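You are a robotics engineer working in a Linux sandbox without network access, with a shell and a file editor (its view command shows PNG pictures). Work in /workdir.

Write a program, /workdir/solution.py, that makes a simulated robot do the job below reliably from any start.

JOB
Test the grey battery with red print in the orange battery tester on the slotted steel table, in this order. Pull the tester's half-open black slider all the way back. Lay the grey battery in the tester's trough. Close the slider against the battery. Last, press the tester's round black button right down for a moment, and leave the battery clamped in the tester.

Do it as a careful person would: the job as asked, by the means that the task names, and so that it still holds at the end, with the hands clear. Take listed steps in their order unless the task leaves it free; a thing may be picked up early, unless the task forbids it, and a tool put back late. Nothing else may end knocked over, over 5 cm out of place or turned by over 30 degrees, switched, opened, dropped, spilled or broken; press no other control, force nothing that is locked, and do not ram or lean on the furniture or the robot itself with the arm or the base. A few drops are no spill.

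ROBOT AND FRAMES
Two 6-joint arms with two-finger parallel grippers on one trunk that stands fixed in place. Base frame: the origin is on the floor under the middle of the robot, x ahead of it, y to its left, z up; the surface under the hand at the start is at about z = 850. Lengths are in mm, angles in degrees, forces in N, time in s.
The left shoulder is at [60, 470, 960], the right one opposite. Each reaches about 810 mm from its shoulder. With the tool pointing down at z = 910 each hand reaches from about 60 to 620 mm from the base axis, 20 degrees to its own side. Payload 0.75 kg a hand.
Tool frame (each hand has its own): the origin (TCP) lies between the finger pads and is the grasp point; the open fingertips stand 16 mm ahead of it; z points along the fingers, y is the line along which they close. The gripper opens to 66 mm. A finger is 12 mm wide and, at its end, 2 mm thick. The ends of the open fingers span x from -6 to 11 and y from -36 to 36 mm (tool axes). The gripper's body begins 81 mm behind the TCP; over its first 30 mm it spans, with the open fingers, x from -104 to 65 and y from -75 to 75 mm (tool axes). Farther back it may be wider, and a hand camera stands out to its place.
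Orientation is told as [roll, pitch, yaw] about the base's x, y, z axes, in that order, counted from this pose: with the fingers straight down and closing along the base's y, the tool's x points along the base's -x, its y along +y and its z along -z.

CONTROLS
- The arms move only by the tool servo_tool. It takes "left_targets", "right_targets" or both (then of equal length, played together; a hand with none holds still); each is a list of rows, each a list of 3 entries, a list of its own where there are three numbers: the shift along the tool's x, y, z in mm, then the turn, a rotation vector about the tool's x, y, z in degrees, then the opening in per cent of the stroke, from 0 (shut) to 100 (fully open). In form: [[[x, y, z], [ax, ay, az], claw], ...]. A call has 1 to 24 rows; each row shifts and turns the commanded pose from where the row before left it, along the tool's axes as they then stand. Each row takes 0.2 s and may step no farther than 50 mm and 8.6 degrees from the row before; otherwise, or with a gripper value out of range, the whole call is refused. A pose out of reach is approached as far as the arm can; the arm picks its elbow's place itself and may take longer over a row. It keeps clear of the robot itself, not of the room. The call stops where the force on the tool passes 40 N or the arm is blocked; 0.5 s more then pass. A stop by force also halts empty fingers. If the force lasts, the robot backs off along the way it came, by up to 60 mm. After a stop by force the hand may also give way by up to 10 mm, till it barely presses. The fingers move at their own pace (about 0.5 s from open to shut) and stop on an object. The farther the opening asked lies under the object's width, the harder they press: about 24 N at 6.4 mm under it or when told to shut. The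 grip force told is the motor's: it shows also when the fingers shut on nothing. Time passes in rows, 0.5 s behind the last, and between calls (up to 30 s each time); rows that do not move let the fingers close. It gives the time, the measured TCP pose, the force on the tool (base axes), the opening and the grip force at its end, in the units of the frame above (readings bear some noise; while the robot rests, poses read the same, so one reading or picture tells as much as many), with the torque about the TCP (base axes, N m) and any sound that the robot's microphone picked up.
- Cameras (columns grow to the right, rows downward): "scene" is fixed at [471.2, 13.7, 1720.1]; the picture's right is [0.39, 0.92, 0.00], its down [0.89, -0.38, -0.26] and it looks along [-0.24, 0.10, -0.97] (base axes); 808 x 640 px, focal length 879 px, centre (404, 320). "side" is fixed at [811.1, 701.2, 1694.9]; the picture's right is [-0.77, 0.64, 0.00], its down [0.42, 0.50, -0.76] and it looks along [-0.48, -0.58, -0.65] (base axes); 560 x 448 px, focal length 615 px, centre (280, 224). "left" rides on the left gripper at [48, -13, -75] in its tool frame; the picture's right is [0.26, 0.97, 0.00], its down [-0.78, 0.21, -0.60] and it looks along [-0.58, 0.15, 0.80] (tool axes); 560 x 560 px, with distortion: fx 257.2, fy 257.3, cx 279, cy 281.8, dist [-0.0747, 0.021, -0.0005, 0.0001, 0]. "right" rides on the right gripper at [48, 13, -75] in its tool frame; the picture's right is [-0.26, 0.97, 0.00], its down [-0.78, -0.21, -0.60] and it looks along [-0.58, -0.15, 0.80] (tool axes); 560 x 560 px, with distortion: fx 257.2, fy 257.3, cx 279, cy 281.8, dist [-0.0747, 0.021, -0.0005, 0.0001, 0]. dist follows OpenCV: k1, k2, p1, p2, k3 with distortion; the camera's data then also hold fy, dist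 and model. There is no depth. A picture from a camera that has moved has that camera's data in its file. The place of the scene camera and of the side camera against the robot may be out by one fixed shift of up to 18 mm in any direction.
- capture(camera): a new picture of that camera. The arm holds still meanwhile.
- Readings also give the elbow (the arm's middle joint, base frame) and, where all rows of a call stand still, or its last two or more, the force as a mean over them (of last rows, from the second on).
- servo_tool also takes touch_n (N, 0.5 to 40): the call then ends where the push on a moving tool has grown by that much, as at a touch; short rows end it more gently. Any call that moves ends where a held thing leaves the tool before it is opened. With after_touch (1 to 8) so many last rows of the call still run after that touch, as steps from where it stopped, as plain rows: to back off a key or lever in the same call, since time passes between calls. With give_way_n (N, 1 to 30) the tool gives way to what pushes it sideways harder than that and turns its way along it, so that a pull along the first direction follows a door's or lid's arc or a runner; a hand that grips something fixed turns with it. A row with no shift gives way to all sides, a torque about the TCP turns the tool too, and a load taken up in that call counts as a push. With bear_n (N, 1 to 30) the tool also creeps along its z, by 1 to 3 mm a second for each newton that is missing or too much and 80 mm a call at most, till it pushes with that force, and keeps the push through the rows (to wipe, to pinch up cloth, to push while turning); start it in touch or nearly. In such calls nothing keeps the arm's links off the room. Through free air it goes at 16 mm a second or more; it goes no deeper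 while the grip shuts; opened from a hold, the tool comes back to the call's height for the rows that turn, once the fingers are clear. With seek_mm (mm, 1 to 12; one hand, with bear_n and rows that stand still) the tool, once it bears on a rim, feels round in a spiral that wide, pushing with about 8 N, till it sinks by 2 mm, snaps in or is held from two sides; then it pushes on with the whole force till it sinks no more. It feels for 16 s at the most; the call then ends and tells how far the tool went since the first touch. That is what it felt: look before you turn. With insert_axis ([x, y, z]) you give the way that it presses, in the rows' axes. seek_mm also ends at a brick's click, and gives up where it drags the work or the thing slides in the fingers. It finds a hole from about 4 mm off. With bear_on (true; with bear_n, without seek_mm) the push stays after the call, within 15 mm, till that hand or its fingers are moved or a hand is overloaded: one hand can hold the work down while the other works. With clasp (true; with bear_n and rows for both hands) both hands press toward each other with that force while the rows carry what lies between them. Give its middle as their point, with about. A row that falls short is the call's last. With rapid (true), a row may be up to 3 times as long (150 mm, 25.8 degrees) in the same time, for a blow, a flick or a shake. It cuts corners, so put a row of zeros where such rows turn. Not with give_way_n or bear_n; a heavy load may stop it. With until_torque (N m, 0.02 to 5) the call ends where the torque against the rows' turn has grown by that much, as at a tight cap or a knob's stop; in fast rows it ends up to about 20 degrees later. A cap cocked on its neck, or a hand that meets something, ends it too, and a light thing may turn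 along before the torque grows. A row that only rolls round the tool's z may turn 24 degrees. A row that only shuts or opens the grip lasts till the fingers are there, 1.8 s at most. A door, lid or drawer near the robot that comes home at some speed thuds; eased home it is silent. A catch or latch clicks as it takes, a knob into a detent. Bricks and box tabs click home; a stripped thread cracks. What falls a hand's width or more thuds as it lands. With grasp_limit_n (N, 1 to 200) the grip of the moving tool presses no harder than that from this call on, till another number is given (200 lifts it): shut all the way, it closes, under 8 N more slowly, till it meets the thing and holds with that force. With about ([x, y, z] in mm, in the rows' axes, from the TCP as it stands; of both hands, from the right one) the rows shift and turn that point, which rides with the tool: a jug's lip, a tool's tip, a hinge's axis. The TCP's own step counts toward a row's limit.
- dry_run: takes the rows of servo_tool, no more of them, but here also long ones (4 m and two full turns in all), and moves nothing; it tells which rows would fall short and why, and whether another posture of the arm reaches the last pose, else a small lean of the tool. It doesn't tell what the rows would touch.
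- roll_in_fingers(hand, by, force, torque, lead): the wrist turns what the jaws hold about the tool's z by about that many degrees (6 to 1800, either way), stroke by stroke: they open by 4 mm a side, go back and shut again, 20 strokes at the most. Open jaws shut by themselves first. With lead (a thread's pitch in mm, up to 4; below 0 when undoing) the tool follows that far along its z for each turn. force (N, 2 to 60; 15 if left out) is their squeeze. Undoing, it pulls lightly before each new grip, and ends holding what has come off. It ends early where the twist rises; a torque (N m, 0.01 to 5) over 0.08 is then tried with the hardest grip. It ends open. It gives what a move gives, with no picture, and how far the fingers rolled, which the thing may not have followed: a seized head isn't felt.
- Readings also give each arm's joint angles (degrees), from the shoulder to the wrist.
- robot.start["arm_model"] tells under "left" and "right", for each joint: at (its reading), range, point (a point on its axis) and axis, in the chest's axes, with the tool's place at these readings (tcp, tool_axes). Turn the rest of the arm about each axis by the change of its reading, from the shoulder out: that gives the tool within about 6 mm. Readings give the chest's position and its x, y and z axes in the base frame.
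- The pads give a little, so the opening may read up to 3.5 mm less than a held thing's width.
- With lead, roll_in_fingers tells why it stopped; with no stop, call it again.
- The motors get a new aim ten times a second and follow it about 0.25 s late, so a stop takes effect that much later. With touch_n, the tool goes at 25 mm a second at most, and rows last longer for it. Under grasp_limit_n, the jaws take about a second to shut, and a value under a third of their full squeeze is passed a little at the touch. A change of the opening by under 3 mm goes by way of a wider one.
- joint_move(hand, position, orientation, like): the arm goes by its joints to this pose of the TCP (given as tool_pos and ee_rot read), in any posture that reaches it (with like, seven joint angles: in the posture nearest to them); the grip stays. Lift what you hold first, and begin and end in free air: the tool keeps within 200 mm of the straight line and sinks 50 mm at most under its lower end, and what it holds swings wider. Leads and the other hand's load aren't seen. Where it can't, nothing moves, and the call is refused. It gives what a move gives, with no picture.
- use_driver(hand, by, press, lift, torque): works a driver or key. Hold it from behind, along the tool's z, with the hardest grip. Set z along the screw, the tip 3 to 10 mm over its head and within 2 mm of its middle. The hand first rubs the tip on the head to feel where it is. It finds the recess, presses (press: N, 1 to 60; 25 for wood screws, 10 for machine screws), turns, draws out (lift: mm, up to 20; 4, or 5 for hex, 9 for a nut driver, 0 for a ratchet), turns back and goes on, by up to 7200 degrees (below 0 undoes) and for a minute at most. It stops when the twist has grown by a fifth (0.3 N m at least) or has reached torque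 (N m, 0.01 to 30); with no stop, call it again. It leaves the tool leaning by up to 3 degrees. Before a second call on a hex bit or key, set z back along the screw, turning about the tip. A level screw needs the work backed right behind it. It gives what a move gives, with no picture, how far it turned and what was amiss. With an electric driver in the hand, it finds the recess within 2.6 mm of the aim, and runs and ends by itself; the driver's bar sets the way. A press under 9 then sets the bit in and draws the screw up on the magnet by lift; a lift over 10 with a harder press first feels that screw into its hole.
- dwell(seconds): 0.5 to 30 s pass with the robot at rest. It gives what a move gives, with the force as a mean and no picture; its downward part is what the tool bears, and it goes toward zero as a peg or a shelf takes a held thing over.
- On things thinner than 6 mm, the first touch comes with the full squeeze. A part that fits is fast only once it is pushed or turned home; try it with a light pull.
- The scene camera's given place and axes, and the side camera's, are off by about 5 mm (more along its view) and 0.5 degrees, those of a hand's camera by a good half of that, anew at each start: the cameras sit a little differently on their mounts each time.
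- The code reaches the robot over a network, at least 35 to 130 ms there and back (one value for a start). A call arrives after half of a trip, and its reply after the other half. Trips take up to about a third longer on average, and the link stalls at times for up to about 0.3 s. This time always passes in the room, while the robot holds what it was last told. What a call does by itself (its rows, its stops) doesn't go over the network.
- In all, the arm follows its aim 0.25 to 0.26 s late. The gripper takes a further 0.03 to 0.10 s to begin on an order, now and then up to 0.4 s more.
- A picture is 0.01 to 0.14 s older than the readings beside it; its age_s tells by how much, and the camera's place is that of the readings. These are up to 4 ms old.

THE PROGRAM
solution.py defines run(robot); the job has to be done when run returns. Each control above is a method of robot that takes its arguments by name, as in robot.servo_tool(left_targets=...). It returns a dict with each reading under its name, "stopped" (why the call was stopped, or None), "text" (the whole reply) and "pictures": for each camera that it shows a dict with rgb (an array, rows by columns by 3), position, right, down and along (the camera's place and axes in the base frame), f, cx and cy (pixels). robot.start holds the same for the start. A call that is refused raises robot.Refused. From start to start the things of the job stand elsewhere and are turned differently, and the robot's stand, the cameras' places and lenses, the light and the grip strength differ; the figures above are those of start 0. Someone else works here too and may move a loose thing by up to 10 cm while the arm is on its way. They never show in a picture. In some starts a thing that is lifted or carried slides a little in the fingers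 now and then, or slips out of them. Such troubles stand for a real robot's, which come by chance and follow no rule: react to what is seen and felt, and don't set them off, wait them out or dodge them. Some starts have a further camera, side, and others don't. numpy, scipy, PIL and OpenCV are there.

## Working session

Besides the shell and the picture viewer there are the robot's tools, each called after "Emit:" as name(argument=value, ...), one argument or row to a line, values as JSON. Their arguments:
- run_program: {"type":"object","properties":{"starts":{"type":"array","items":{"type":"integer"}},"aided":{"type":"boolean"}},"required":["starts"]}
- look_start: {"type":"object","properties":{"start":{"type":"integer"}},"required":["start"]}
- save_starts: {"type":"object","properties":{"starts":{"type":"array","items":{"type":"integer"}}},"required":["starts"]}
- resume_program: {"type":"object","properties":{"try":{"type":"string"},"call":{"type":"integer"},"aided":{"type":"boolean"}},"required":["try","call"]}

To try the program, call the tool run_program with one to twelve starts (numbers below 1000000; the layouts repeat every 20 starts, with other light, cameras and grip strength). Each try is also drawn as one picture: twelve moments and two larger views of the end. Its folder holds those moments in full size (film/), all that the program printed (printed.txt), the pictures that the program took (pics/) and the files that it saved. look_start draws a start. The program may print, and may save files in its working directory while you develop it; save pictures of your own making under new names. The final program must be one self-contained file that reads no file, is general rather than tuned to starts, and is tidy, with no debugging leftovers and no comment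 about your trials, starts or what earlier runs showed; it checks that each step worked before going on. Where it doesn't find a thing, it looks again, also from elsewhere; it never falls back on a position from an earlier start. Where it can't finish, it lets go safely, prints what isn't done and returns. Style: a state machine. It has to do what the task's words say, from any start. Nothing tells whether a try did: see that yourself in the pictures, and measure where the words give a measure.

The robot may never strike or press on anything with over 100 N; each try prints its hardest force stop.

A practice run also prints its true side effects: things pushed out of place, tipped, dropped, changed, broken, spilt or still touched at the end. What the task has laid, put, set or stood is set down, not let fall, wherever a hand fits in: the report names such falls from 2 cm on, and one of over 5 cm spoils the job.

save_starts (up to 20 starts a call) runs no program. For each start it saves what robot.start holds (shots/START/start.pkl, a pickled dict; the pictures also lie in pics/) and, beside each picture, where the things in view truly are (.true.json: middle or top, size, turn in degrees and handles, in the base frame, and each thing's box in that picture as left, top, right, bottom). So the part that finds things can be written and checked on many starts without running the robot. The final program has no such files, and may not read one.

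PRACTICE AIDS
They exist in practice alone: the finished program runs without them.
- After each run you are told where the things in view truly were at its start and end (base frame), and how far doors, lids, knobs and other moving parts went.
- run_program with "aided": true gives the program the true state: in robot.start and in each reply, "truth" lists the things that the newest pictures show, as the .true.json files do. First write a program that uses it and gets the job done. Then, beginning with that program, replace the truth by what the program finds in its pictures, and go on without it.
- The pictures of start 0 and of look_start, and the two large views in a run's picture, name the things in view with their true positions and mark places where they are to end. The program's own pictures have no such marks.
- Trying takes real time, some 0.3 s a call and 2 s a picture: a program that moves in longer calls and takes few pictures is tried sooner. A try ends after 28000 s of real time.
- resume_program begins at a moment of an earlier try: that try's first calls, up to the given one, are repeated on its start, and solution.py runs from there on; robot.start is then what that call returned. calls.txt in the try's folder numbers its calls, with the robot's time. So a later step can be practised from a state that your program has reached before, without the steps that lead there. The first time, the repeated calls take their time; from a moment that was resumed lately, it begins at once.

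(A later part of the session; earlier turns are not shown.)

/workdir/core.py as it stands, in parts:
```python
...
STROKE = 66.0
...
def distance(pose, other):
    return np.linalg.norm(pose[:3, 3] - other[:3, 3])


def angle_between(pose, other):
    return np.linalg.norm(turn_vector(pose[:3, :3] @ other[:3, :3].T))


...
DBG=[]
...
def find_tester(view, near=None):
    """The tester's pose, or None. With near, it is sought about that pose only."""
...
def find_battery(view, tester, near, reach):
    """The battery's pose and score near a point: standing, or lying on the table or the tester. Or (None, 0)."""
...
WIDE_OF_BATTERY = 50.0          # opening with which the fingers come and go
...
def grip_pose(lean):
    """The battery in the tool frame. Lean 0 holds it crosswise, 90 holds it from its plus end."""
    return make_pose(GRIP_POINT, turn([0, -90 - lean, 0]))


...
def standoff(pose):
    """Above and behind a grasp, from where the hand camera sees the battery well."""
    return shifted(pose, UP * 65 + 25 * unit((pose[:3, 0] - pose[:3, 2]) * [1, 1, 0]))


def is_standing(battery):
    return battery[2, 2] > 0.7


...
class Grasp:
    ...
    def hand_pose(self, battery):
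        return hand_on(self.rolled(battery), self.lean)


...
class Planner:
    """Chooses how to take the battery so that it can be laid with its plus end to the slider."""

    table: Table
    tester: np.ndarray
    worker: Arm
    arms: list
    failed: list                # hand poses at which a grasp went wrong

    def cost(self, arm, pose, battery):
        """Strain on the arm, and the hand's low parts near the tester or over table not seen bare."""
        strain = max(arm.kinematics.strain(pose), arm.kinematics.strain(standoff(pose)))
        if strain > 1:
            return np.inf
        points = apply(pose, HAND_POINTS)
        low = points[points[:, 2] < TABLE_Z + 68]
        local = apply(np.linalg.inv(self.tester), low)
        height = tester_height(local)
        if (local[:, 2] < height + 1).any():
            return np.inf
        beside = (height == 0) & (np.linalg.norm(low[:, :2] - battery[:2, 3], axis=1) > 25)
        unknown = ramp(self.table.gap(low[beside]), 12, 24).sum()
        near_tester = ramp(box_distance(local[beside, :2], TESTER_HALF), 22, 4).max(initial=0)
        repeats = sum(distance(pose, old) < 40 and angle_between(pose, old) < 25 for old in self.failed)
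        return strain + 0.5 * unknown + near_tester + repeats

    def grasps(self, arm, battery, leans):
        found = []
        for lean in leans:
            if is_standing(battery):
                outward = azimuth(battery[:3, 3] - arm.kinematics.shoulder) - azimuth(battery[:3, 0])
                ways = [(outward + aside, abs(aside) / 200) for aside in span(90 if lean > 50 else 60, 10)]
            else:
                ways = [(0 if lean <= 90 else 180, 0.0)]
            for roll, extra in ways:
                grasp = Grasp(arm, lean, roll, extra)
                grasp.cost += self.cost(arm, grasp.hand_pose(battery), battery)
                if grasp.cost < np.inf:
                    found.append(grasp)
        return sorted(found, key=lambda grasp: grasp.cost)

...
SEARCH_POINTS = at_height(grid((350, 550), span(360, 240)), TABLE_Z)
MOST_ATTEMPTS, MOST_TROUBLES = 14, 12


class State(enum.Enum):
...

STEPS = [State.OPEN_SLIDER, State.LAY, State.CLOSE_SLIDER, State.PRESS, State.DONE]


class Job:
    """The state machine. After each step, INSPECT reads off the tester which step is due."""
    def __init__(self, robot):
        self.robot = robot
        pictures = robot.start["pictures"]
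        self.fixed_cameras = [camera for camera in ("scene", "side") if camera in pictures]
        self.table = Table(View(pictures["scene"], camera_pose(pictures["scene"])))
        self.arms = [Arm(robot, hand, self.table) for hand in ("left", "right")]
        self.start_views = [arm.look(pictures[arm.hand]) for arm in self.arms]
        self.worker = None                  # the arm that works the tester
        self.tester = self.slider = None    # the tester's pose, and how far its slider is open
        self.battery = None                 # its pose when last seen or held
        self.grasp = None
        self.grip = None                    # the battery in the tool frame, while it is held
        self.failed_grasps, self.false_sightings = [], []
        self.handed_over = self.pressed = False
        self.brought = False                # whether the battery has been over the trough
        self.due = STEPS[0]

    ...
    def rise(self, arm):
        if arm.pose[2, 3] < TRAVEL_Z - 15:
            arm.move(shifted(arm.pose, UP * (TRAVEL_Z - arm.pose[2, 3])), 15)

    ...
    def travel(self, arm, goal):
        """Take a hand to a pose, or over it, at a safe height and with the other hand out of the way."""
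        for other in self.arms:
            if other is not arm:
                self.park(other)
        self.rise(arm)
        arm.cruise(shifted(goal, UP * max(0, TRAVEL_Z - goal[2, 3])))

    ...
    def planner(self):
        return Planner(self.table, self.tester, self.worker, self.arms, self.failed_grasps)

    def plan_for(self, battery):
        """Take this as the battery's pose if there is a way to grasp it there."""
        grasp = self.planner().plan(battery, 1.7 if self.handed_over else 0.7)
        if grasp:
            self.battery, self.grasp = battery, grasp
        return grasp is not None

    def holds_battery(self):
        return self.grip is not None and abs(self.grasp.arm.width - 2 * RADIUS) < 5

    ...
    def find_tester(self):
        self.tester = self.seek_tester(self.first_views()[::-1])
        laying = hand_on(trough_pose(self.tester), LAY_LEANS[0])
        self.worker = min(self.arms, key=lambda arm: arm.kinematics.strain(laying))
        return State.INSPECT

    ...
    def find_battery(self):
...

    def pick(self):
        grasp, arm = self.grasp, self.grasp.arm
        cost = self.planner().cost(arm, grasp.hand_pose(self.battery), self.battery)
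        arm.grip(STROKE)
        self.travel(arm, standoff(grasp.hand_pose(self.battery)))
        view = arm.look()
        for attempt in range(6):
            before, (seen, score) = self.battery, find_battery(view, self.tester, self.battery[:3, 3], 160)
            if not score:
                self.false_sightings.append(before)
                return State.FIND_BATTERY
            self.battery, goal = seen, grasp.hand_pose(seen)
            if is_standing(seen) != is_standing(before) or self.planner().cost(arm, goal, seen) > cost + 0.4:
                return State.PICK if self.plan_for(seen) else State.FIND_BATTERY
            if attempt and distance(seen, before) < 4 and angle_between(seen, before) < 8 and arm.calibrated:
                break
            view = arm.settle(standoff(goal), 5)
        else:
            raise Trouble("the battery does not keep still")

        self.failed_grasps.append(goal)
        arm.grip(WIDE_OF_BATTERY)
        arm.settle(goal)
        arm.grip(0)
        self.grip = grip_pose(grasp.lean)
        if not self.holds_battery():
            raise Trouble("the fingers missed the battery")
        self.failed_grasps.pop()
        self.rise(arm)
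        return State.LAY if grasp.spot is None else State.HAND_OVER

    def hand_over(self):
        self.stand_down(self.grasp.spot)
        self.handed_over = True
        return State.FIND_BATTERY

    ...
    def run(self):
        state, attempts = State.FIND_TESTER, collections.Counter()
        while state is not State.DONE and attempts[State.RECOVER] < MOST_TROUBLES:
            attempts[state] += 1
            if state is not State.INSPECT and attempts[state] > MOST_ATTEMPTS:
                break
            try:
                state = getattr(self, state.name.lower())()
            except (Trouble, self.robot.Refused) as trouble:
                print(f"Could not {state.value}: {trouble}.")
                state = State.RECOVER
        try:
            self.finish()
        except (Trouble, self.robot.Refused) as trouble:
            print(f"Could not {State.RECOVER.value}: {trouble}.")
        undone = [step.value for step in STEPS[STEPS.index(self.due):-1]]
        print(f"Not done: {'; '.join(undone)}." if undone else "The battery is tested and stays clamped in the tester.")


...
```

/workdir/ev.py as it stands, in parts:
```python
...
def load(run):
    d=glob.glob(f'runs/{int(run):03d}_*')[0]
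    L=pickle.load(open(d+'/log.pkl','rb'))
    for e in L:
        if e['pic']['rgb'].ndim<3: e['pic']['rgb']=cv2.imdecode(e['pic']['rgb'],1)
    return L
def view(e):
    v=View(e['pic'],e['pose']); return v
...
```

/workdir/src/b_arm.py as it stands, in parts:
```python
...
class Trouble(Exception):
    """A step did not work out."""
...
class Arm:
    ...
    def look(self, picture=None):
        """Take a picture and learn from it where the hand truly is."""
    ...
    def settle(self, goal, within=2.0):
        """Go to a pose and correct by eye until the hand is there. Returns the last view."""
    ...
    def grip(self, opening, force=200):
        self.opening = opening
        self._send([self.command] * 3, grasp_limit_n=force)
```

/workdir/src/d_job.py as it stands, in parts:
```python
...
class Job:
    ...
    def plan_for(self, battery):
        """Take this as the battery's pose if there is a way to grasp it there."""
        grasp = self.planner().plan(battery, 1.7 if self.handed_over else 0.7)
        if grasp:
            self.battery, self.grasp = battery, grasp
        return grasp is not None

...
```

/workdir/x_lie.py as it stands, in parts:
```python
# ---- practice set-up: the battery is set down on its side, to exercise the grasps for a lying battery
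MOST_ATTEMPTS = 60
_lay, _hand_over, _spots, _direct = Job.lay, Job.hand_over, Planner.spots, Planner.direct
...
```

View /workdir/v/sheet.png

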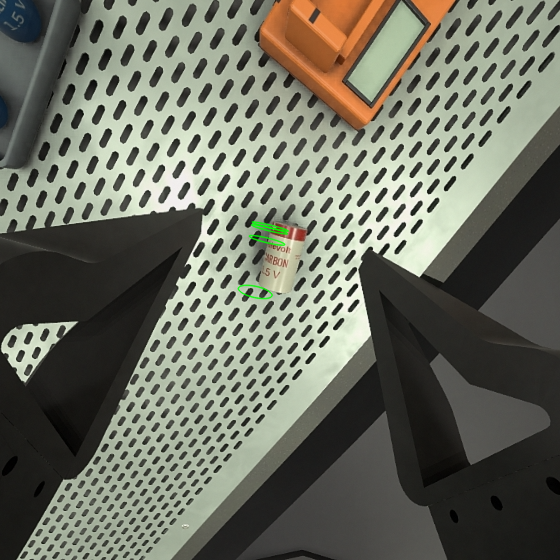

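```bash
cd /workdir && grep -v '^$' runs/011_start19/printed.txt | sed 's/array//g; s/  */ /g; s/shift.*cal True//; s/jump \[[^]]*\]//; s/ q \[.*//' | grep -n 'find_held\|^== [lh]\|SETUP' | grep -B1 -A1 -- '-1[0-9]\.\|-2[0-9]\.' | cut -c1-120; grep -h 'find_held_battery\|^== [lh]' runs/009_start17/printed.txt runs/009_start21/printed.txt | sed 's/array//g; s/  */ /g' | cut -c1-60
```

```text
60:== SETUP lying -19.30367480548449 200.36863802110003 98.00363006285731
62: > find_held_battery (([ 5.16, 0. , -20.32]), 9.8) [([1.1 , 0.51, 0.02, 0.06, 0.03, 0.94])]
71: > find_held_battery (([ 1.81, -0. , -18.18]), 3.6) [([1.33, 0.8 , 0.04, 0.05, 0.08, 0.88])]
74: > find_held_battery (([ -1.21, -0. , -17.85]), 4.2) [([1.33, 0.75, 0.01, 0.02, 0.04, 0.88])]
79: > find_held_battery (([ -1.67, 0. , -18.28]), 6.5) [([1.32, 0.74, 0.01, 0.02, 0.03, 0.88])]
110:== hand_over
--
469: > find_held_battery (([1.23, 0. , 1.29]), -3.8) [([1.37, 0.79, 0.04, 0.06, 0. , 0.86])]
506:== SETUP lying -25.8584204099555 177.4770993938987 338.0036300628573
508: > find_held_battery (([-1. , -0. , -0.68]), 5.4) [([1.42, 0.78, 0.01, 0.03, 0.01, 0.92])]
== hand_over
 > find_held_battery (([ 0.58, 0. , -5.69]), 0.7) [([1.24, 0
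 > find_held_battery (([ 2.03, 0. , -8.36]), 2.6) [([1.21, 0
 > find_held_battery (([ 1.57, 0. , -7.56]), 2.1) [([1.16, 0
 > find_held_battery (([ 0.8 , 0. , -6.35]), 1.4) [([1.18, 0
== lay
 > find_held_battery (([3.78, 0. , 0.19]), 3.2) [([1.23, 0.5
 > find_held_battery (([4.2 , 0. , 0.84]), -0.4) [([1.36, 0.
 > find_held_battery (([ 4.73, -0. , 0.76]), 0.2) [([1.39, 0
 > find_held_battery (([3.58, 0. , 0.75]), 0.0) [([1.39, 0.7
== hand_over
 > find_held_battery (([ 1.42, 0. , -1.62]), 0.7) [([1.16, 0
 > find_held_battery (([ 1.52, 0. , -1.79]), 0.8) [([1.13, 0
 > find_held_battery (([ 1.52, 0. , -1.82]), 0.9) [([1.15, 0
 > find_held_battery (([ 1.52, 0. , -1.79]), 0.8) [([1.16, 0
== lay
 > find_held_battery (([ 6.94, 0. , -6.35]), -1.0) [([1.27, 
 > find_held_battery (([ 4.97, 0. , -6.5 ]), 0.1) [([1.31, 0
 > find_held_battery (([ 6.43, 0. , -5.72]), -3.7) [([1.33, 
 > find_held_battery (([ 6.17, -0. , -6. ]), -2.5) [([1.36, 
```

```bash
cd /workdir && cat > t17.py <<'E'
import glob,pickle,sys
from ev import *
import multiprocessing as mp
cv2.setNumThreads(1)
def work(d):
    L=pickle.load(open(d+'/log.pkl','rb')); out=d[5:]
    for i,e in enumerate(L):
        if e['grip'] is None or e['tester'] is None or 'lay' not in e['by'] or 'hover' not in e['by'] or 'cruise' in e['by']: continue
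        e['pic']['rgb']=cv2.imdecode(e['pic']['rgb'],1); v=view(e); core.DBG.clear()
        t=find_tester(v,e['tester'])
        out+=f" | z{e['tool'][2,3]-850:.0f} {core.DBG[-1][0]:.2f}/{core.DBG[-1][1]:.2f} "+('None' if t is None else f"{distance(t,e['tester']):.1f}")
    return out
with mp.Pool(2) as p: print('\n'.join(p.map(work,sorted(glob.glob('runs/009*')+glob.glob('runs/007*')))))
E
python3 t17.py
```

```text
007_start0 | z117 0.28/0.24 None | z84 0.37/0.27 None | z81 0.37/0.28 None | z57 0.36/0.28 None | z55 0.37/0.29 None | z54 0.37/0.30 None | z53 0.35/0.30 None | z53 0.35/0.31 None | z56 0.36/0.29 None
007_start3 | z116 0.35/0.24 None | z78 0.33/0.33 None | z79 0.33/0.32 None | z59 0.35/0.38 None | z59 0.37/0.39 None | z54 0.33/0.38 None | z60 0.34/0.38 None | z58 0.35/0.39 None
007_start6 | z112 0.27/0.21 None | z77 0.35/0.27 None | z58 0.41/0.35 None | z56 0.40/0.36 None
007_start7 | z111 0.24/0.23 None | z83 0.34/0.27 None | z81 0.33/0.28 None | z53 0.38/0.34 None | z50 0.38/0.35 None | z53 0.40/0.34 None
009_start13 | z119 0.27/0.22 None | z82 0.32/0.27 None | z57 0.40/0.33 None | z56 0.39/0.33 None
009_start14 | z120 0.32/0.24 None | z83 0.36/0.26 None | z56 0.40/0.32 None | z55 0.40/0.32 None
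009_start15 | z117 0.30/0.21 None | z81 0.36/0.28 None | z56 0.40/0.35 None
009_start16 | z117 0.31/0.21 None | z81 0.35/0.26 None | z56 0.34/0.33 None
009_start17 | z119 0.28/0.19 None | z84 0.37/0.25 None | z80 0.35/0.26 None | z58 0.38/0.33 None
009_start18 | z119 0.28/0.19 None | z82 0.36/0.28 None | z58 0.40/0.32 None | z56 0.40/0.32 None
009_start19 | z117 0.28/0.15 None | z81 0.37/0.29 None | z58 0.41/0.35 None
009_start21 | z117 0.38/0.24 None | z84 0.35/0.28 None | z60 0.38/0.33 None | z57 0.36/0.34 None
```

```bash
cd /workdir && python3 - <<'E'
p='src/c_plan.py'; s=open(p).read()
s=s.replace("    failed: list                # hand poses at which a grasp went wrong","    tried: list                 # hand poses of grasps that came to nothing")
s=s.replace('''        repeats = sum(distance(pose, old) < 40 and angle_between(pose, old) < 25 for old in self.failed)
        return strain + 0.5 * unknown + near_tester + repeats
''','''        return strain + 0.5 * unknown + near_tester
''')
s=s.replace('''                grasp.cost += self.cost(arm, grasp.hand_pose(battery), battery)
''','''                pose = grasp.hand_pose(battery)
                grasp.cost += self.cost(arm, pose, battery)
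                grasp.cost += sum(distance(pose, old) < 40 and angle_between(pose, old) < 25 for old in self.tried)
''')
open(p,'w').write(s)
p='src/d_job.py'; s=open(p).read()
s=s.replace("failed_grasps","tried_grasps")
old=s[s.index("    def pick(self):"):s.index("    def hand_over(self):")]
s=s.replace(old,'''    def pick(self):
        grasp, arm = self.grasp, self.grasp.arm
        goal = grasp.hand_pose(self.battery)
        cost = self.planner().cost(arm, goal, self.battery)
        self.tried_grasps.append(goal)
        arm.grip(STROKE)
        self.travel(arm, standoff(goal))
        view = arm.look()
        for attempt in range(6):                # until two looks agree on where the battery is
            before, (seen, score) = self.battery, find_battery(view, self.tester, self.battery[:3, 3], 160)
            if not score:
                self.false_sightings.append(before)
                return State.FIND_BATTERY
            self.battery, goal = seen, grasp.hand_pose(seen)
            if is_standing(seen) != is_standing(before) or self.planner().cost(arm, goal, seen) > cost + 0.4:
                return State.PICK if self.plan_for(seen) else State.FIND_BATTERY
            self.tried_grasps[-1] = goal
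            if attempt and distance(seen, before) < 4 and angle_between(seen, before) < 8 and arm.calibrated:
                break
            view = arm.settle(standoff(goal), 5)
        else:
            raise Trouble("the battery does not keep still")

        arm.grip(WIDE_OF_BATTERY)
        arm.settle(goal)
        arm.grip(0)
        self.grip = grip_pose(grasp.lean)
        if not self.holds_battery():
            raise Trouble("the fingers missed the battery")
        self.tried_grasps.pop()
        self.rise(arm)
        return State.LAY if grasp.spot is None else State.HAND_OVER

''')
s=s.replace("MOST_ATTEMPTS, MOST_TROUBLES = 14, 12\n","")
s=s.replace('''STEPS = [State.OPEN_SLIDER, State.LAY, State.CLOSE_SLIDER, State.PRESS, State.DONE]
''','''STEPS = [State.OPEN_SLIDER, State.LAY, State.CLOSE_SLIDER, State.PRESS, State.DONE]
MOST_ATTEMPTS = {State.FIND_TESTER: 3, State.INSPECT: 40, State.OPEN_SLIDER: 6, State.FIND_BATTERY: 18, State.PICK: 20,
                 State.HAND_OVER: 10, State.LAY: 10, State.CLOSE_SLIDER: 6, State.PRESS: 5, State.RECOVER: 18}
''')
s=s.replace('''        while state is not State.DONE and attempts[State.RECOVER] < MOST_TROUBLES:
            attempts[state] += 1
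            if state is not State.INSPECT and attempts[state] > MOST_ATTEMPTS:
                break
''','''        while state is not State.DONE and attempts[state] < MOST_ATTEMPTS[state]:
            attempts[state] += 1
''')
open(p,'w').write(s)
E
cat > mk.sh <<'E'
cat src/a_vision.py src/b_arm.py src/c_plan.py src/d_job.py > core.py
if [ "$1" = final ]; then grep -v DBG core.py > solution.py; else cat core.py src/z_dev.py $2 > solution.py; fi
python3 -m py_compile solution.py
E
sed -i 's/^MOST_ATTEMPTS = 60/MOST_ATTEMPTS = {s: 30 for s in State}/' x_lie.py
sh mk.sh; python3 -m pyflakes core.py 2>&1 | head; awk 'length>125' core.py | wc -l; sed -n '/    def recover/,$p' src/d_job.py
```

```text
python3.13: No module named pyflakes
3
    def recover(self):
        """Keep a battery that is still held and go on with it; otherwise let go, rise and look afresh."""
        if self.grip is not None:
            arm = self.grasp.arm
            arm.grip(0)
            if self.holds_battery():
                self.rise(arm)
                return State.LAY if self.grasp.spot is None else State.HAND_OVER
            self.battery, self.grip = arm.pose @ self.grip, None
        for arm in self.arms:
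            if arm.opening < 2 * RADIUS:
                arm.grip(2 * RADIUS + 10)
            self.rise(arm)
        return State.FIND_TESTER if self.worker is None else State.INSPECT

    # ---- running

    def finish(self):
        """Put a battery that is still held back where it was taken from, and draw the hands back."""
        if self.holds_battery():
            self.stand_down(self.battery)
        self.recover()
        for arm in self.arms:
            self.park(arm)

    def run(self):
        state, attempts = State.FIND_TESTER, collections.Counter()
        while state is not State.DONE and attempts[state] < MOST_ATTEMPTS[state]:
            attempts[state] += 1
            try:
                state = getattr(self, state.name.lower())()
            except (Trouble, self.robot.Refused) as trouble:
                print(f"Could not {state.value}: {trouble}.")
                state = State.RECOVER
        try:
            self.finish()
        except (Trouble, self.robot.Refused) as trouble:
            print(f"Could not {State.RECOVER.value}: {trouble}.")
        undone = [step.value for step in STEPS[STEPS.index(self.due):-1]]
        print(f"Not done: {'; '.join(undone)}." if undone else "The battery is tested and stays clamped in the tester.")


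def run(robot):
    Job(robot).run()
```

```bash
cd /workdir && grep -v '^$' runs/009_start21/printed.txt | sed 's/array//g; s/  */ /g; s/shift.*cal True//; s/jump \[[^]]*\]//' | grep -B4 -A12 "plan ('right', 35, 11" | cut -c1-150; python3 - <<'E'
import pickle,cv2,glob
from ev import *
L=pickle.load(open('runs/009_start21/log.pkl','rb'))
ids=[i for i,e in enumerate(L) if 'pick' in e['by'] and e['hand']=='right'][-3:]
ims=[cv2.resize(cv2.imdecode(L[i]['pic']['rgb'],1)[...,::-1],(420,420),interpolation=cv2.INTER_AREA) for i in ids]
cv2.imwrite('v/sheet.png',np.hstack(ims))
E
```

```text
 look#23 right ok=True  0.1  ([380.0, 123.0, 875.0], 0) 30.0
 move right to [356. 116. 965.] by [ 12.9 124.6 -20. ] off [-0.8 0.2 3.6] 0.7 F [ -5.4 -22.7 -0.3] |23| w 66.2 q [ 71. 40. 64. -46. 43. 73.]
 look#24 right ok=True  0.2  ([380.0, 123.0, 875.0], 0) 30.0
 > find_battery (([381.92, 111.41, 875. ]), ([0., 0., 1.]), 1.23) [([1.23, 0.59, 0. , 0.03, 0. , 0.97])]
 > plan ('right', 35, 11, 1.12, None)
== pick
 grip right (66.0,) -> 66.2 F [ -6.4 -20.3 -0.6]
 move right to [352. 106. 965.] by [ -4.7 -10.1 2.6] off [-0.5 -0.5 2.4] 0.5 F [ -5.8 -25.8 -1.3] |26| w 66.2 q [ 74. 49. 47. -48. 66. 83.]
 look#25 right ok=True  0.1  ([380.0, 123.0, 875.0], 0) 30.0
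 > find_battery (([381.96, 111.03, 875. ]), ([0., 0., 1.]), 1.24) [([1.24, 0.6 , 0. , 0.03, 0. , 0.96])]
 move right to [352. 105. 949.] by [ -0.6 -0.6 -13.7] off [-0.3 -0.3 1.7] 0.2 F [0.5 4.7 4.6] |7| w 66.2 q [ 74. 49. 49. -48. 65. 85.]
 look#26 right ok=True  0.1  ([380.0, 123.0, 875.0], 0) 30.0
 > find_battery (([381.84, 111.12, 875. ]), ([0., 0., 1.]), 1.29) [([1.29, 0.65, 0. , 0.01, 0. , 0.95])]
 grip right (50.0,) -> 49.9 F [-0.7 -4.8 2.2]
 move right to [376. 110. 884.] by [ 23.9 4.9 -63.1] off [ 1. -1.4 0.3] 0.3 F [ -7.6 -21.6 3.6] |23| w 49.9 q [ 72. 57. 46. -50. 60. 89.]
 look#27 right ok=True  0.2  ([380.0, 123.0, 875.0], 0) 30.0
 grip right (0,) -> 24.8 F [ -5.1 -16.4 2.3]
```

View /workdir/v/sheet.png

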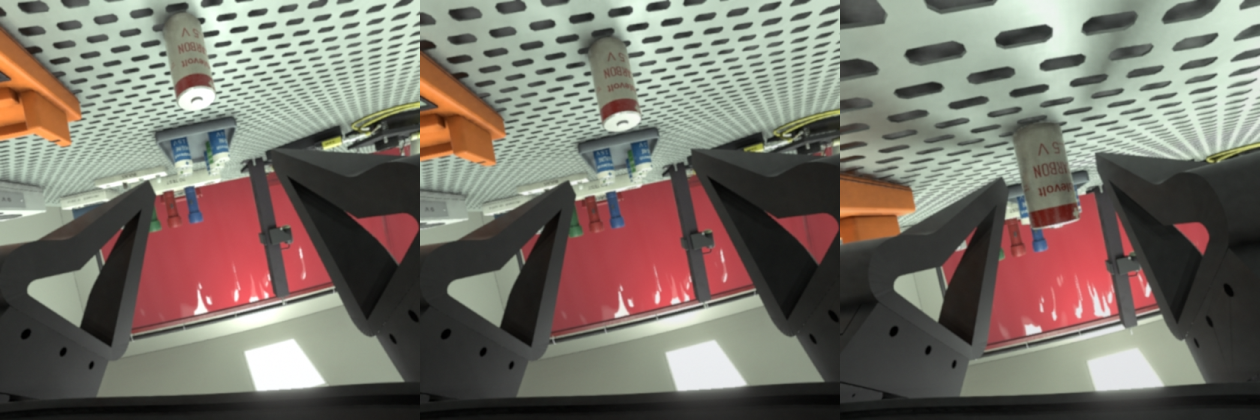

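```bash
cd /workdir && python3 - <<'E'
p='src/d_job.py'; s=open(p).read()
s=s.replace('''        cost = self.planner().cost(arm, goal, self.battery)
''','''        planned_cost = self.planner().cost(arm, goal, self.battery)
''')
s=s.replace('''            if is_standing(seen) != is_standing(before) or self.planner().cost(arm, goal, seen) > cost + 0.4:
                return''','''            cost = self.planner().cost(arm, goal, seen)
            if is_standing(seen) != is_standing(before) or cost > planned_cost + 0.4:
                if cost < np.inf:
                    self.tried_grasps.pop()
                return''')
s=s.replace("1.7 if self.handed_over else 0.7","1.3 if self.handed_over else 0.7")
open(p,'w').write(s)
p='src/c_plan.py'; s=open(p).read()
s=s.replace("0.5 * unknown","0.8 * unknown")
open(p,'w').write(s)
E
sh mk.sh final; grep -c DBG solution.py; awk 'length>122 {print FILENAME": "FNR": "length}' solution.py; wc -l solution.py
```

```text
0
solution.py: 472: 124
solution.py: 534: 127
solution.py: 955: 128
solution.py: 957: 135
1214 solution.py
```

Emit:
run_program(
  starts=[39,122,243,364,485,606,727,848,969,1090],
)

```text
start 39: the program ran to its end; ended at 132 s after 88 calls; force stops 0; side effects: none; picture: runs/012_start39/film.png
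truly, at the start (base frame, mm): tester contact slider middle [392.0, -105.0, 890.0], slid to 13.0 (shut 0.0, open 30.0); zinc carbon battery middle [357.0, 105.0, 875.0], turned -19.0 degrees; battery tester trough top [392.0, -67.0, 872.0], turned -90.0 degrees; battery test button middle [354.0, -115.0, 876.0], slid to -0.0 (shut 0.0, open 3.0); battery tester middle [380.0, -80.0, 874.0], turned -90.0 degrees; alkaline battery middle [543.0, 51.0, 879.0], turned -115.0 degrees; alkaline battery middle [543.0, 108.0, 879.0], turned -140.0 degrees; light meter switch middle [556.0, -332.0, 923.0], turned to -18.0 degrees (shut -18.0, open 18.0); rechargeable battery middle [595.0, 49.0, 879.0], turned -65.0 degrees; rechargeable battery middle [595.0, 106.0, 879.0], turned -90.0 degrees; battery tray middle [595.0, 80.0, 858.0], turned -88.0 degrees; light meter middle [595.0, -300.0, 878.0], turned -90.0 degrees; alkaline battery middle [647.0, 104.0, 879.0], turned -40.0 degrees
truly, at the end (base frame, mm): tester contact slider middle [393.0, -91.0, 890.0], slid to 0.0 (shut 0.0, open 30.0); zinc carbon battery middle [395.0, -59.0, 885.0], turned -179.0 degrees; battery tester trough top [393.0, -66.0, 872.0], turned -89.0 degrees; battery test button middle [356.0, -114.0, 876.0], slid to -0.0 (shut 0.0, open 3.0); light meter switch middle [556.0, -332.0, 923.0], turned to -18.0 degrees (shut -18.0, open 18.0); light meter middle [595.0, -300.0, 878.0], turned -90.0 degrees; battery tester middle [381.0, -79.0, 874.0], turned -89.0 degrees; alkaline battery middle [543.0, 108.0, 879.0], turned -140.0 degrees; optical fibre middle [700.0, 398.0, 910.0]; rechargeable battery middle [595.0, 106.0, 879.0], turned -90.0 degrees; sprung fixture plate middle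 [674.0, 595.0, 907.0], slid to -0.0 (shut 0.0, open 4.0); alkaline battery middle [543.0, 51.0, 879.0], turned -115.0 degrees
truly, parts that move: tester contact slider slides from 0 (shut) to 30 (open) mm: 13 at the start, -0 to 29.9 on the way, 0 at the end; battery test button slides from 0 (shut) to 3 (open) mm: -0 at the start, -0 to 3 on the way, -0 at the end; light meter switch turns from -18 (shut) to 18 (open) degrees: -18 at the start, -18 to -18 on the way, -18 at the end; sprung fixture plate slides from 0 (shut) to 4 (open) mm: -0 at the start, -0 to -0 on the way, -0 at the end; limit switch roller lever turns from 0 (shut) to 9 (open) degrees: -0 at the start, -0 to -0 on the way, -0 at the end
The battery is tested and stays clamped in the tester.

start 122: the program ran to its end; ended at 166 s after 120 calls; force stops 0; side effects: none; picture: runs/012_start122/film.png
truly, at the start (base frame, mm): tester contact slider middle [443.0, -105.0, 890.0], slid to 13.0 (shut 0.0, open 30.0); zinc carbon battery middle [415.0, 194.0, 875.0], turned 45.0 degrees; battery tester trough top [443.0, -67.0, 872.0], turned -90.0 degrees; battery test button middle [405.0, -115.0, 876.0], slid to -0.0 (shut 0.0, open 3.0); battery tester middle [430.0, -80.0, 874.0], turned -90.0 degrees; alkaline battery middle [593.0, 108.0, 879.0], turned -140.0 degrees; alkaline battery middle [593.0, 51.0, 879.0], turned -115.0 degrees; rechargeable battery middle [645.0, 106.0, 879.0], turned -90.0 degrees; rechargeable battery middle [645.0, 49.0, 879.0], turned -65.0 degrees; light meter switch middle [606.0, -332.0, 923.0], turned to -18.0 degrees (shut -18.0, open 18.0); battery tray middle [645.0, 80.0, 858.0], turned -88.0 degrees; light meter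 middle [645.0, -300.0, 878.0], turned -90.0 degrees; alkaline battery middle [697.0, 104.0, 879.0], turned -40.0 degrees
truly, at the end (base frame, mm): tester contact slider middle [443.0, -92.0, 890.0], slid to 0.0 (shut 0.0, open 30.0); zinc carbon battery middle [441.0, -60.0, 885.0], turned -1.0 degrees; battery tester trough top [444.0, -67.0, 872.0], turned -91.0 degrees; battery test button middle [405.0, -114.0, 876.0], slid to -0.0 (shut 0.0, open 3.0); light meter switch middle [606.0, -332.0, 923.0], turned to -18.0 degrees (shut -18.0, open 18.0); battery tester middle [431.0, -80.0, 874.0], turned -91.0 degrees; light meter middle [645.0, -300.0, 878.0], turned -90.0 degrees; limit switch roller lever middle [693.0, 466.0, 876.0], turned to -0.0 degrees (shut 0.0, open 9.0); alkaline battery middle [593.0, 108.0, 879.0], turned -140.0 degrees
truly, parts that move: tester contact slider slides from 0 (shut) to 30 (open) mm: 13 at the start, -0 to 30 on the way, 0 at the end; battery test button slides from 0 (shut) to 3 (open) mm: -0 at the start, -0 to 3 on the way, -0 at the end; light meter switch turns from -18 (shut) to 18 (open) degrees: -18 at the start, -18 to -18 on the way, -18 at the end; green torch switch slides from 0 (shut) to 7 (open) mm: 0 at the start, 0 to 0 on the way, 0 at the end; limit switch roller lever turns from 0 (shut) to 9 (open) degrees: -0 at the start, -0 to -0 on the way, -0 at the end
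The battery is tested and stays clamped in the tester.

start 243: the program ran to its end; ended at 198 s after 144 calls; force stops 0; side effects: none; picture: runs/012_start243/film.png
truly, at the start (base frame, mm): tester contact slider middle [442.0, -55.0, 890.0], slid to 13.0 (shut 0.0, open 30.0); zinc carbon battery middle [322.0, 129.0, 875.0], turned 16.0 degrees; battery tester trough top [442.0, -17.0, 872.0], turned -90.0 degrees; battery test button middle [404.0, -65.0, 876.0], slid to -0.0 (shut 0.0, open 3.0); battery tester middle [430.0, -30.0, 874.0], turned -90.0 degrees; light meter switch middle [606.0, -282.0, 923.0], turned to -18.0 degrees (shut -18.0, open 18.0); light meter middle [645.0, -250.0, 878.0], turned -90.0 degrees; alkaline battery middle [593.0, 101.0, 879.0], turned -115.0 degrees; alkaline battery middle [593.0, 158.0, 879.0], turned -140.0 degrees; rechargeable battery middle [645.0, 99.0, 879.0], turned -65.0 degrees; rechargeable battery middle [645.0, 156.0, 879.0], turned -90.0 degrees; battery tray middle [645.0, 130.0, 858.0], turned -88.0 degrees
truly, at the end (base frame, mm): tester contact slider middle [441.0, -42.0, 890.0], slid to 0.0 (shut 0.0, open 30.0); zinc carbon battery middle [439.0, -11.0, 885.0], turned 179.0 degrees; battery tester trough top [442.0, -18.0, 872.0], turned -91.0 degrees; battery test button middle [403.0, -65.0, 876.0], slid to -0.0 (shut 0.0, open 3.0); light meter switch middle [606.0, -282.0, 923.0], turned to -18.0 degrees (shut -18.0, open 18.0); alkaline battery middle [593.0, 158.0, 879.0], turned -140.0 degrees; light meter middle [645.0, -250.0, 878.0], turned -90.0 degrees; battery tester middle [429.0, -30.0, 874.0], turned -91.0 degrees; alkaline battery middle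 [593.0, 101.0, 879.0], turned -115.0 degrees; rechargeable battery middle [645.0, 156.0, 879.0], turned -90.0 degrees
truly, parts that move: tester contact slider slides from 0 (shut) to 30 (open) mm: 13 at the start, -0 to 30 on the way, 0 at the end; battery test button slides from 0 (shut) to 3 (open) mm: -0 at the start, -0 to 3 on the way, -0 at the end; light meter switch turns from -18 (shut) to 18 (open) degrees: -18 at the start, -18 to -18 on the way, -18 at the end; green torch switch slides from 0 (shut) to 7 (open) mm: 0 at the start, 0 to 0 on the way, 0 at the end; red torch switch slides from 0 (shut) to 7 (open) mm: 0 at the start, 0 to 0 on the way, 0 at the end
The battery is tested and stays clamped in the tester.

start 364: the program ran to its end; ended at 213 s after 151 calls; force stops 0; side effects: none; picture: runs/012_start364/film.png
truly, at the start (base frame, mm): tester contact slider middle [443.0, -155.0, 890.0], slid to 13.0 (shut 0.0, open 30.0); zinc carbon battery middle [438.0, 19.0, 875.0], turned -147.0 degrees; battery tester trough top [443.0, -117.0, 872.0], turned -90.0 degrees; battery test button middle [405.0, -165.0, 876.0], slid to -0.0 (shut 0.0, open 3.0); battery tester middle [430.0, -130.0, 874.0], turned -90.0 degrees; light meter switch middle [606.0, -382.0, 923.0], turned to -18.0 degrees (shut -18.0, open 18.0); alkaline battery middle [593.0, 1.0, 879.0], turned -115.0 degrees; alkaline battery middle [593.0, 58.0, 879.0], turned -140.0 degrees; light meter middle [645.0, -350.0, 878.0], turned -90.0 degrees; rechargeable battery middle [645.0, -1.0, 879.0], turned -65.0 degrees; rechargeable battery middle [645.0, 56.0, 879.0], turned -90.0 degrees; battery tray middle [645.0, 30.0, 858.0],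 turned -88.0 degrees; alkaline battery middle [697.0, 54.0, 879.0], turned -40.0 degrees
truly, at the end (base frame, mm): tester contact slider middle [439.0, -141.0, 890.0], slid to 0.0 (shut 0.0, open 30.0); zinc carbon battery middle [441.0, -109.0, 885.0], turned 1.0 degrees; battery tester trough top [438.0, -116.0, 872.0], turned -89.0 degrees; battery test button middle [402.0, -165.0, 876.0], slid to -0.0 (shut 0.0, open 3.0); light meter switch middle [606.0, -382.0, 923.0], turned to -18.0 degrees (shut -18.0, open 18.0); battery tester middle [426.0, -129.0, 874.0], turned -89.0 degrees; light meter middle [645.0, -350.0, 878.0], turned -90.0 degrees
truly, parts that move: tester contact slider slides from 0 (shut) to 30 (open) mm: 13 at the start, -0 to 30 on the way, 0 at the end; battery test button slides from 0 (shut) to 3 (open) mm: -0 at the start, -0 to 3 on the way, -0 at the end; light meter switch turns from -18 (shut) to 18 (open) degrees: -18 at the start, -18 to -18 on the way, -18 at the end; limit switch roller lever turns from 0 (shut) to 9 (open) degrees: -0 at the start, -0 to -0 on the way, -0 at the end; green torch switch slides from 0 (shut) to 7 (open) mm: 0 at the start, 0 to 0 on the way, 0 at the end; black torch switch slides from 0 (shut) to 7 (open) mm: -0 at the start, -0 to -0 on the way, -0 at the end
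The battery is tested and stays clamped in the tester.

start 485: the program ran to its end; ended at 185 s after 133 calls; force stops 0; side effects: none; picture: runs/012_start485/film.png
truly, at the start (base frame, mm): tester contact slider middle [442.0, -55.0, 890.0], slid to 13.0 (shut 0.0, open 30.0); zinc carbon battery middle [457.0, 246.0, 875.0], turned -10.0 degrees; battery tester trough top [442.0, -17.0, 872.0], turned -90.0 degrees; battery test button middle [404.0, -65.0, 876.0], slid to -0.0 (shut 0.0, open 3.0); battery tester middle [430.0, -30.0, 874.0], turned -90.0 degrees; alkaline battery middle [593.0, 101.0, 879.0], turned -115.0 degrees; alkaline battery middle [593.0, 158.0, 879.0], turned -140.0 degrees; light meter switch middle [606.0, -282.0, 923.0], turned to -18.0 degrees (shut -18.0, open 18.0); rechargeable battery middle [645.0, 99.0, 879.0], turned -65.0 degrees; rechargeable battery middle [645.0, 156.0, 879.0], turned -90.0 degrees; battery tray middle [645.0, 130.0, 858.0], turned -88.0 degrees; light meter middle [645.0, -250.0, 878.0], turned -90.0 degrees; alkaline battery middle [697.0, 154.0, 879.0], turned -40.0 degrees
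truly, at the end (base frame, mm): tester contact slider middle [450.0, -40.0, 890.0], slid to 0.0 (shut 0.0, open 30.0); zinc carbon battery middle [453.0, -9.0, 885.0], turned 178.0 degrees; battery tester trough top [451.0, -16.0, 872.0], turned -92.0 degrees; battery test button middle [411.0, -62.0, 876.0], slid to -0.0 (shut 0.0, open 3.0); light meter switch middle [606.0, -282.0, 923.0], turned to -18.0 degrees (shut -18.0, open 18.0); light meter middle [645.0, -250.0, 878.0], turned -90.0 degrees; alkaline battery middle [593.0, 158.0, 879.0], turned -140.0 degrees; battery tester middle [438.0, -28.0, 874.0], turned -92.0 degrees; alkaline battery middle [593.0, 101.0, 879.0], turned -115.0 degrees; rechargeable battery middle [645.0, 156.0, 879.0], turned -90.0 degrees
truly, parts that move: tester contact slider slides from 0 (shut) to 30 (open) mm: 13 at the start, -0 to 30 on the way, 0 at the end; battery test button slides from 0 (shut) to 3 (open) mm: -0 at the start, -0 to 3 on the way, -0 at the end; light meter switch turns from -18 (shut) to 18 (open) degrees: -18 at the start, -18 to -18 on the way, -18 at the end; limit switch roller lever turns from 0 (shut) to 9 (open) degrees: -0 at the start, -0 to -0 on the way, -0 at the end; sprung fixture plate slides from 0 (shut) to 4 (open) mm: -0 at the start, -0 to -0 on the way, -0 at the end
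The battery is tested and stays clamped in the tester.

start 606: the program ran to its end; ended at 172 s after 115 calls; force stops 0; side effects: none; picture: runs/012_start606/film.png
truly, at the start (base frame, mm): tester contact slider middle [442.0, -155.0, 890.0], slid to 13.0 (shut 0.0, open 30.0); zinc carbon battery middle [356.0, 54.0, 875.0], turned -62.0 degrees; battery tester trough top [442.0, -117.0, 872.0], turned -90.0 degrees; battery test button middle [404.0, -165.0, 876.0], slid to -0.0 (shut 0.0, open 3.0); battery tester middle [430.0, -130.0, 874.0], turned -90.0 degrees; alkaline battery middle [593.0, 58.0, 879.0], turned -140.0 degrees; light meter switch middle [606.0, -382.0, 923.0], turned to -18.0 degrees (shut -18.0, open 18.0); alkaline battery middle [593.0, 1.0, 879.0], turned -115.0 degrees; rechargeable battery middle [645.0, 56.0, 879.0], turned -90.0 degrees; rechargeable battery middle [645.0, -1.0, 879.0], turned -65.0 degrees; light meter middle [645.0, -350.0, 878.0], turned -90.0 degrees; battery tray middle [645.0, 30.0, 858.0], turned -88.0 degrees; alkaline battery middle [697.0, 54.0, 879.0], turned -40.0 degrees
truly, at the end (base frame, mm): tester contact slider middle [438.0, -143.0, 890.0], slid to 0.0 (shut 0.0, open 30.0); zinc carbon battery middle [439.0, -111.0, 885.0], turned -179.0 degrees; battery tester trough top [437.0, -118.0, 872.0], turned -89.0 degrees; battery test button middle [400.0, -166.0, 876.0], slid to -0.0 (shut 0.0, open 3.0); light meter switch middle [606.0, -382.0, 923.0], turned to -18.0 degrees (shut -18.0, open 18.0); battery tester middle [425.0, -131.0, 874.0], turned -89.0 degrees; light meter middle [645.0, -350.0, 878.0], turned -90.0 degrees
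truly, parts that move: tester contact slider slides from 0 (shut) to 30 (open) mm: 13 at the start, -0 to 30 on the way, 0 at the end; battery test button slides from 0 (shut) to 3 (open) mm: -0 at the start, -0 to 3 on the way, -0 at the end; light meter switch turns from -18 (shut) to 18 (open) degrees: -18 at the start, -18 to -18 on the way, -18 at the end; limit switch roller lever turns from 0 (shut) to 9 (open) degrees: -0 at the start, -0 to -0 on the way, -0 at the end
The battery is tested and stays clamped in the tester.

start 727: the program ran to its end; ended at 171 s after 122 calls; force stops 0; side effects: none; picture: runs/012_start727/film.png
truly, at the start (base frame, mm): tester contact slider middle [393.0, -105.0, 890.0], slid to 13.0 (shut 0.0, open 30.0); zinc carbon battery middle [346.0, 98.0, 875.0], turned 17.0 degrees; battery tester trough top [393.0, -67.0, 872.0], turned -90.0 degrees; battery test button middle [355.0, -115.0, 876.0], slid to -0.0 (shut 0.0, open 3.0); light meter switch middle [556.0, -332.0, 923.0], turned to -18.0 degrees (shut -18.0, open 18.0); battery tester middle [380.0, -80.0, 874.0], turned -90.0 degrees; light meter middle [595.0, -300.0, 878.0], turned -90.0 degrees; alkaline battery middle [543.0, 51.0, 879.0], turned -115.0 degrees; alkaline battery middle [543.0, 108.0, 879.0], turned -140.0 degrees; rechargeable battery middle [595.0, 49.0, 879.0], turned -65.0 degrees; rechargeable battery middle [595.0, 106.0, 879.0], turned -90.0 degrees; battery tray middle [595.0, 80.0, 858.0], turned -88.0 degrees; alkaline battery middle [647.0, 104.0, 879.0], turned -40.0 degrees; blackened torch bulb middle [715.0, -100.0, 869.0], turned -90.0 degrees
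truly, at the end (base frame, mm): tester contact slider middle [392.0, -91.0, 890.0], slid to 0.0 (shut 0.0, open 30.0); zinc carbon battery middle [394.0, -59.0, 885.0], turned 1.0 degrees; battery tester trough top [392.0, -66.0, 872.0], turned -89.0 degrees; battery test button middle [354.0, -114.0, 876.0], slid to -0.0 (shut 0.0, open 3.0); light meter switch middle [556.0, -332.0, 923.0], turned to -18.0 degrees (shut -18.0, open 18.0); light meter middle [595.0, -300.0, 878.0], turned -90.0 degrees; battery tester middle [379.0, -79.0, 874.0], turned -89.0 degrees; limit switch roller lever middle [643.0, 466.0, 876.0], turned to -0.0 degrees (shut 0.0, open 9.0); alkaline battery middle [543.0, 108.0, 879.0], turned -140.0 degrees; torch head middle [673.0, 527.0, 901.0], turned -90.0 degrees; sprung fixture plate middle [674.0, 595.0, 907.0], slid to -0.0 (shut 0.0, open 4.0); rechargeable battery middle [595.0, 106.0, 879.0], turned -90.0 degrees; alkaline battery middle [543.0, 51.0, 879.0], turned -115.0 degrees
truly, parts that move: tester contact slider slides from 0 (shut) to 30 (open) mm: 13 at the start, -0 to 30 on the way, 0 at the end; battery test button slides from 0 (shut) to 3 (open) mm: -0 at the start, -0 to 3 on the way, -0 at the end; light meter switch turns from -18 (shut) to 18 (open) degrees: -18 at the start, -18 to -18 on the way, -18 at the end; sprung fixture plate slides from 0 (shut) to 4 (open) mm: -0 at the start, -0 to -0 on the way, -0 at the end; limit switch roller lever turns from 0 (shut) to 9 (open) degrees: -0 at the start, -0 to -0 on the way, -0 at the end; black torch switch slides from 0 (shut) to 7 (open) mm: -0 at the start, -0 to -0 on the way, -0 at the end
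The battery is tested and stays clamped in the tester.

start 848: the program ran to its end; ended at 157 s after 113 calls; force stops 0; side effects: none; picture: runs/012_start848/film.png
truly, at the start (base frame, mm): tester contact slider middle [392.0, -105.0, 890.0], slid to 13.0 (shut 0.0, open 30.0); zinc carbon battery middle [350.0, 88.0, 875.0], turned 42.0 degrees; battery tester trough top [392.0, -67.0, 872.0], turned -90.0 degrees; battery test button middle [354.0, -115.0, 876.0], slid to -0.0 (shut 0.0, open 3.0); light meter switch middle [556.0, -332.0, 923.0], turned to -18.0 degrees (shut -18.0, open 18.0); battery tester middle [380.0, -80.0, 874.0], turned -90.0 degrees; light meter middle [595.0, -300.0, 878.0], turned -90.0 degrees; alkaline battery middle [543.0, 51.0, 879.0], turned -115.0 degrees; alkaline battery middle [543.0, 108.0, 879.0], turned -140.0 degrees; rechargeable battery middle [595.0, 49.0, 879.0], turned -65.0 degrees; rechargeable battery middle [595.0, 106.0, 879.0], turned -90.0 degrees; battery tray middle [595.0, 80.0, 858.0], turned -88.0 degrees; alkaline battery middle [647.0, 104.0, 879.0], turned -40.0 degrees; blackened torch bulb middle [715.0, -100.0, 869.0], turned -90.0 degrees
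truly, at the end (base frame, mm): tester contact slider middle [393.0, -93.0, 890.0], slid to 0.0 (shut 0.0, open 30.0); zinc carbon battery middle [394.0, -61.0, 885.0], turned 0.0 degrees; battery tester trough top [393.0, -68.0, 872.0], turned -90.0 degrees; battery test button middle [355.0, -116.0, 876.0], slid to -0.0 (shut 0.0, open 3.0); light meter switch middle [556.0, -332.0, 923.0], turned to -18.0 degrees (shut -18.0, open 18.0); light meter middle [595.0, -300.0, 878.0], turned -90.0 degrees; battery tester middle [380.0, -81.0, 874.0], turned -90.0 degrees; limit switch roller lever middle [643.0, 465.0, 876.0], turned to -0.0 degrees (shut 0.0, open 9.0); alkaline battery middle [543.0, 108.0, 879.0], turned -140.0 degrees; optical fibre middle [700.0, 398.0, 910.0]; torch head middle [673.0, 526.0, 901.0], turned -90.0 degrees; rechargeable battery middle [595.0, 106.0, 879.0], turned -90.0 degrees; sprung fixture plate middle [674.0, 595.0, 907.0], slid to -0.0 (shut 0.0, open 4.0); alkaline battery middle [543.0, 51.0, 879.0], turned -115.0 degrees
truly, parts that move: tester contact slider slides from 0 (shut) to 30 (open) mm: 13 at the start, -0 to 30 on the way, 0 at the end; battery test button slides from 0 (shut) to 3 (open) mm: -0 at the start, -0 to 3 on the way, -0 at the end; light meter switch turns from -18 (shut) to 18 (open) degrees: -18 at the start, -18 to -18 on the way, -18 at the end; sprung fixture plate slides from 0 (shut) to 4 (open) mm: -0 at the start, -0 to -0 on the way, -0 at the end; limit switch roller lever turns from 0 (shut) to 9 (open) degrees: -0 at the start, -0 to -0 on the way, -0 at the end
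The battery is tested and stays clamped in the tester.

start 969: the program ran to its end; ended at 171 s after 126 calls; force stops 0; side effects: none; picture: runs/012_start969/film.png
truly, at the start (base frame, mm): tester contact slider middle [442.0, -105.0, 890.0], slid to 13.0 (shut 0.0, open 30.0); zinc carbon battery middle [403.0, 131.0, 875.0], turned -36.0 degrees; battery tester trough top [442.0, -67.0, 872.0], turned -90.0 degrees; battery test button middle [404.0, -115.0, 876.0], slid to -0.0 (shut 0.0, open 3.0); battery tester middle [430.0, -80.0, 874.0], turned -90.0 degrees; light meter switch middle [606.0, -332.0, 923.0], turned to -18.0 degrees (shut -18.0, open 18.0); alkaline battery middle [593.0, 51.0, 879.0], turned -115.0 degrees; alkaline battery middle [593.0, 108.0, 879.0], turned -140.0 degrees; light meter middle [645.0, -300.0, 878.0], turned -90.0 degrees; rechargeable battery middle [645.0, 49.0, 879.0], turned -65.0 degrees; rechargeable battery middle [645.0, 106.0, 879.0], turned -90.0 degrees; battery tray middle [645.0, 80.0, 858.0], turned -88.0 degrees
truly, at the end (base frame, mm): tester contact slider middle [443.0, -90.0, 890.0], slid to 0.0 (shut 0.0, open 30.0); zinc carbon battery middle [445.0, -58.0, 885.0], turned 179.0 degrees; battery tester trough top [444.0, -65.0, 872.0], turned -91.0 degrees; battery test button middle [405.0, -113.0, 876.0], slid to -0.0 (shut 0.0, open 3.0); light meter switch middle [606.0, -332.0, 923.0], turned to -18.0 degrees (shut -18.0, open 18.0); battery tester middle [431.0, -78.0, 874.0], turned -91.0 degrees; light meter middle [645.0, -300.0, 878.0], turned -90.0 degrees; alkaline battery middle [593.0, 108.0, 879.0], turned -140.0 degrees; limit switch roller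 lever middle [693.0, 465.0, 876.0], turned to -0.0 degrees (shut 0.0, open 9.0)
truly, parts that move: tester contact slider slides from 0 (shut) to 30 (open) mm: 13 at the start, -0 to 30 on the way, 0 at the end; battery test button slides from 0 (shut) to 3 (open) mm: -0 at the start, -0 to 3 on the way, -0 at the end; light meter switch turns from -18 (shut) to 18 (open) degrees: -18 at the start, -18 to -18 on the way, -18 at the end; limit switch roller lever turns from 0 (shut) to 9 (open) degrees: -0 at the start, -0 to -0 on the way, -0 at the end
The battery is tested and stays clamped in the tester.

start 1090: the program ran to its end; ended at 202 s after 140 calls; force stops 0; side effects: none; picture: runs/012_start1090/film.png
truly, at the start (base frame, mm): tester contact slider middle [393.0, -55.0, 890.0], slid to 13.0 (shut 0.0, open 30.0); zinc carbon battery middle [309.0, 198.0, 875.0], turned 11.0 degrees; battery tester trough top [393.0, -17.0, 872.0], turned -90.0 degrees; battery test button middle [355.0, -65.0, 876.0], slid to -0.0 (shut 0.0, open 3.0); battery tester middle [380.0, -30.0, 874.0], turned -90.0 degrees; light meter switch middle [556.0, -282.0, 923.0], turned to -18.0 degrees (shut -18.0, open 18.0); light meter middle [595.0, -250.0, 878.0], turned -90.0 degrees; alkaline battery middle [543.0, 101.0, 879.0], turned -115.0 degrees; alkaline battery middle [543.0, 158.0, 879.0], turned -140.0 degrees; rechargeable battery middle [595.0, 99.0, 879.0], turned -65.0 degrees; rechargeable battery middle [595.0, 156.0, 879.0], turned -90.0 degrees; battery tray middle [595.0, 130.0, 858.0], turned -88.0 degrees; alkaline battery middle [647.0, 154.0, 879.0], turned -40.0 degrees
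truly, at the end (base frame, mm): tester contact slider middle [393.0, -40.0, 890.0], slid to 0.0 (shut 0.0, open 30.0); zinc carbon battery middle [393.0, -8.0, 885.0], turned 180.0 degrees; battery tester trough top [393.0, -15.0, 872.0], turned -90.0 degrees; battery test button middle [355.0, -63.0, 876.0], slid to -0.0 (shut 0.0, open 3.0); light meter switch middle [556.0, -282.0, 923.0], turned to -18.0 degrees (shut -18.0, open 18.0); light meter middle [595.0, -250.0, 878.0], turned -90.0 degrees; alkaline battery middle [543.0, 158.0, 879.0], turned -140.0 degrees; limit switch roller lever middle [643.0, 516.0, 876.0], turned to -0.0 degrees (shut 0.0, open 9.0); rechargeable battery middle [595.0, 156.0, 879.0], turned -90.0 degrees; alkaline battery middle [543.0, 101.0, 879.0], turned -115.0 degrees; battery tester middle [381.0, -28.0, 874.0], turned -90.0 degrees; optical fibre middle [700.0, 448.0, 910.0]; battery tray middle [595.0, 130.0, 858.0], turned -88.0 degrees; rechargeable battery middle [595.0, 99.0, 879.0], turned -65.0 degrees; alkaline battery middle [647.0, 154.0, 879.0], turned -40.0 degrees
truly, parts that move: tester contact slider slides from 0 (shut) to 30 (open) mm: 13 at the start, -0 to 30 on the way, 0 at the end; battery test button slides from 0 (shut) to 3 (open) mm: -0 at the start, -0 to 3 on the way, -0 at the end; light meter switch turns from -18 (shut) to 18 (open) degrees: -18 at the start, -18 to -18 on the way, -18 at the end; limit switch roller lever turns from 0 (shut) to 9 (open) degrees: -0 at the start, -0 to -0 on the way, -0 at the end
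The battery is tested and stays clamped in the tester.
```

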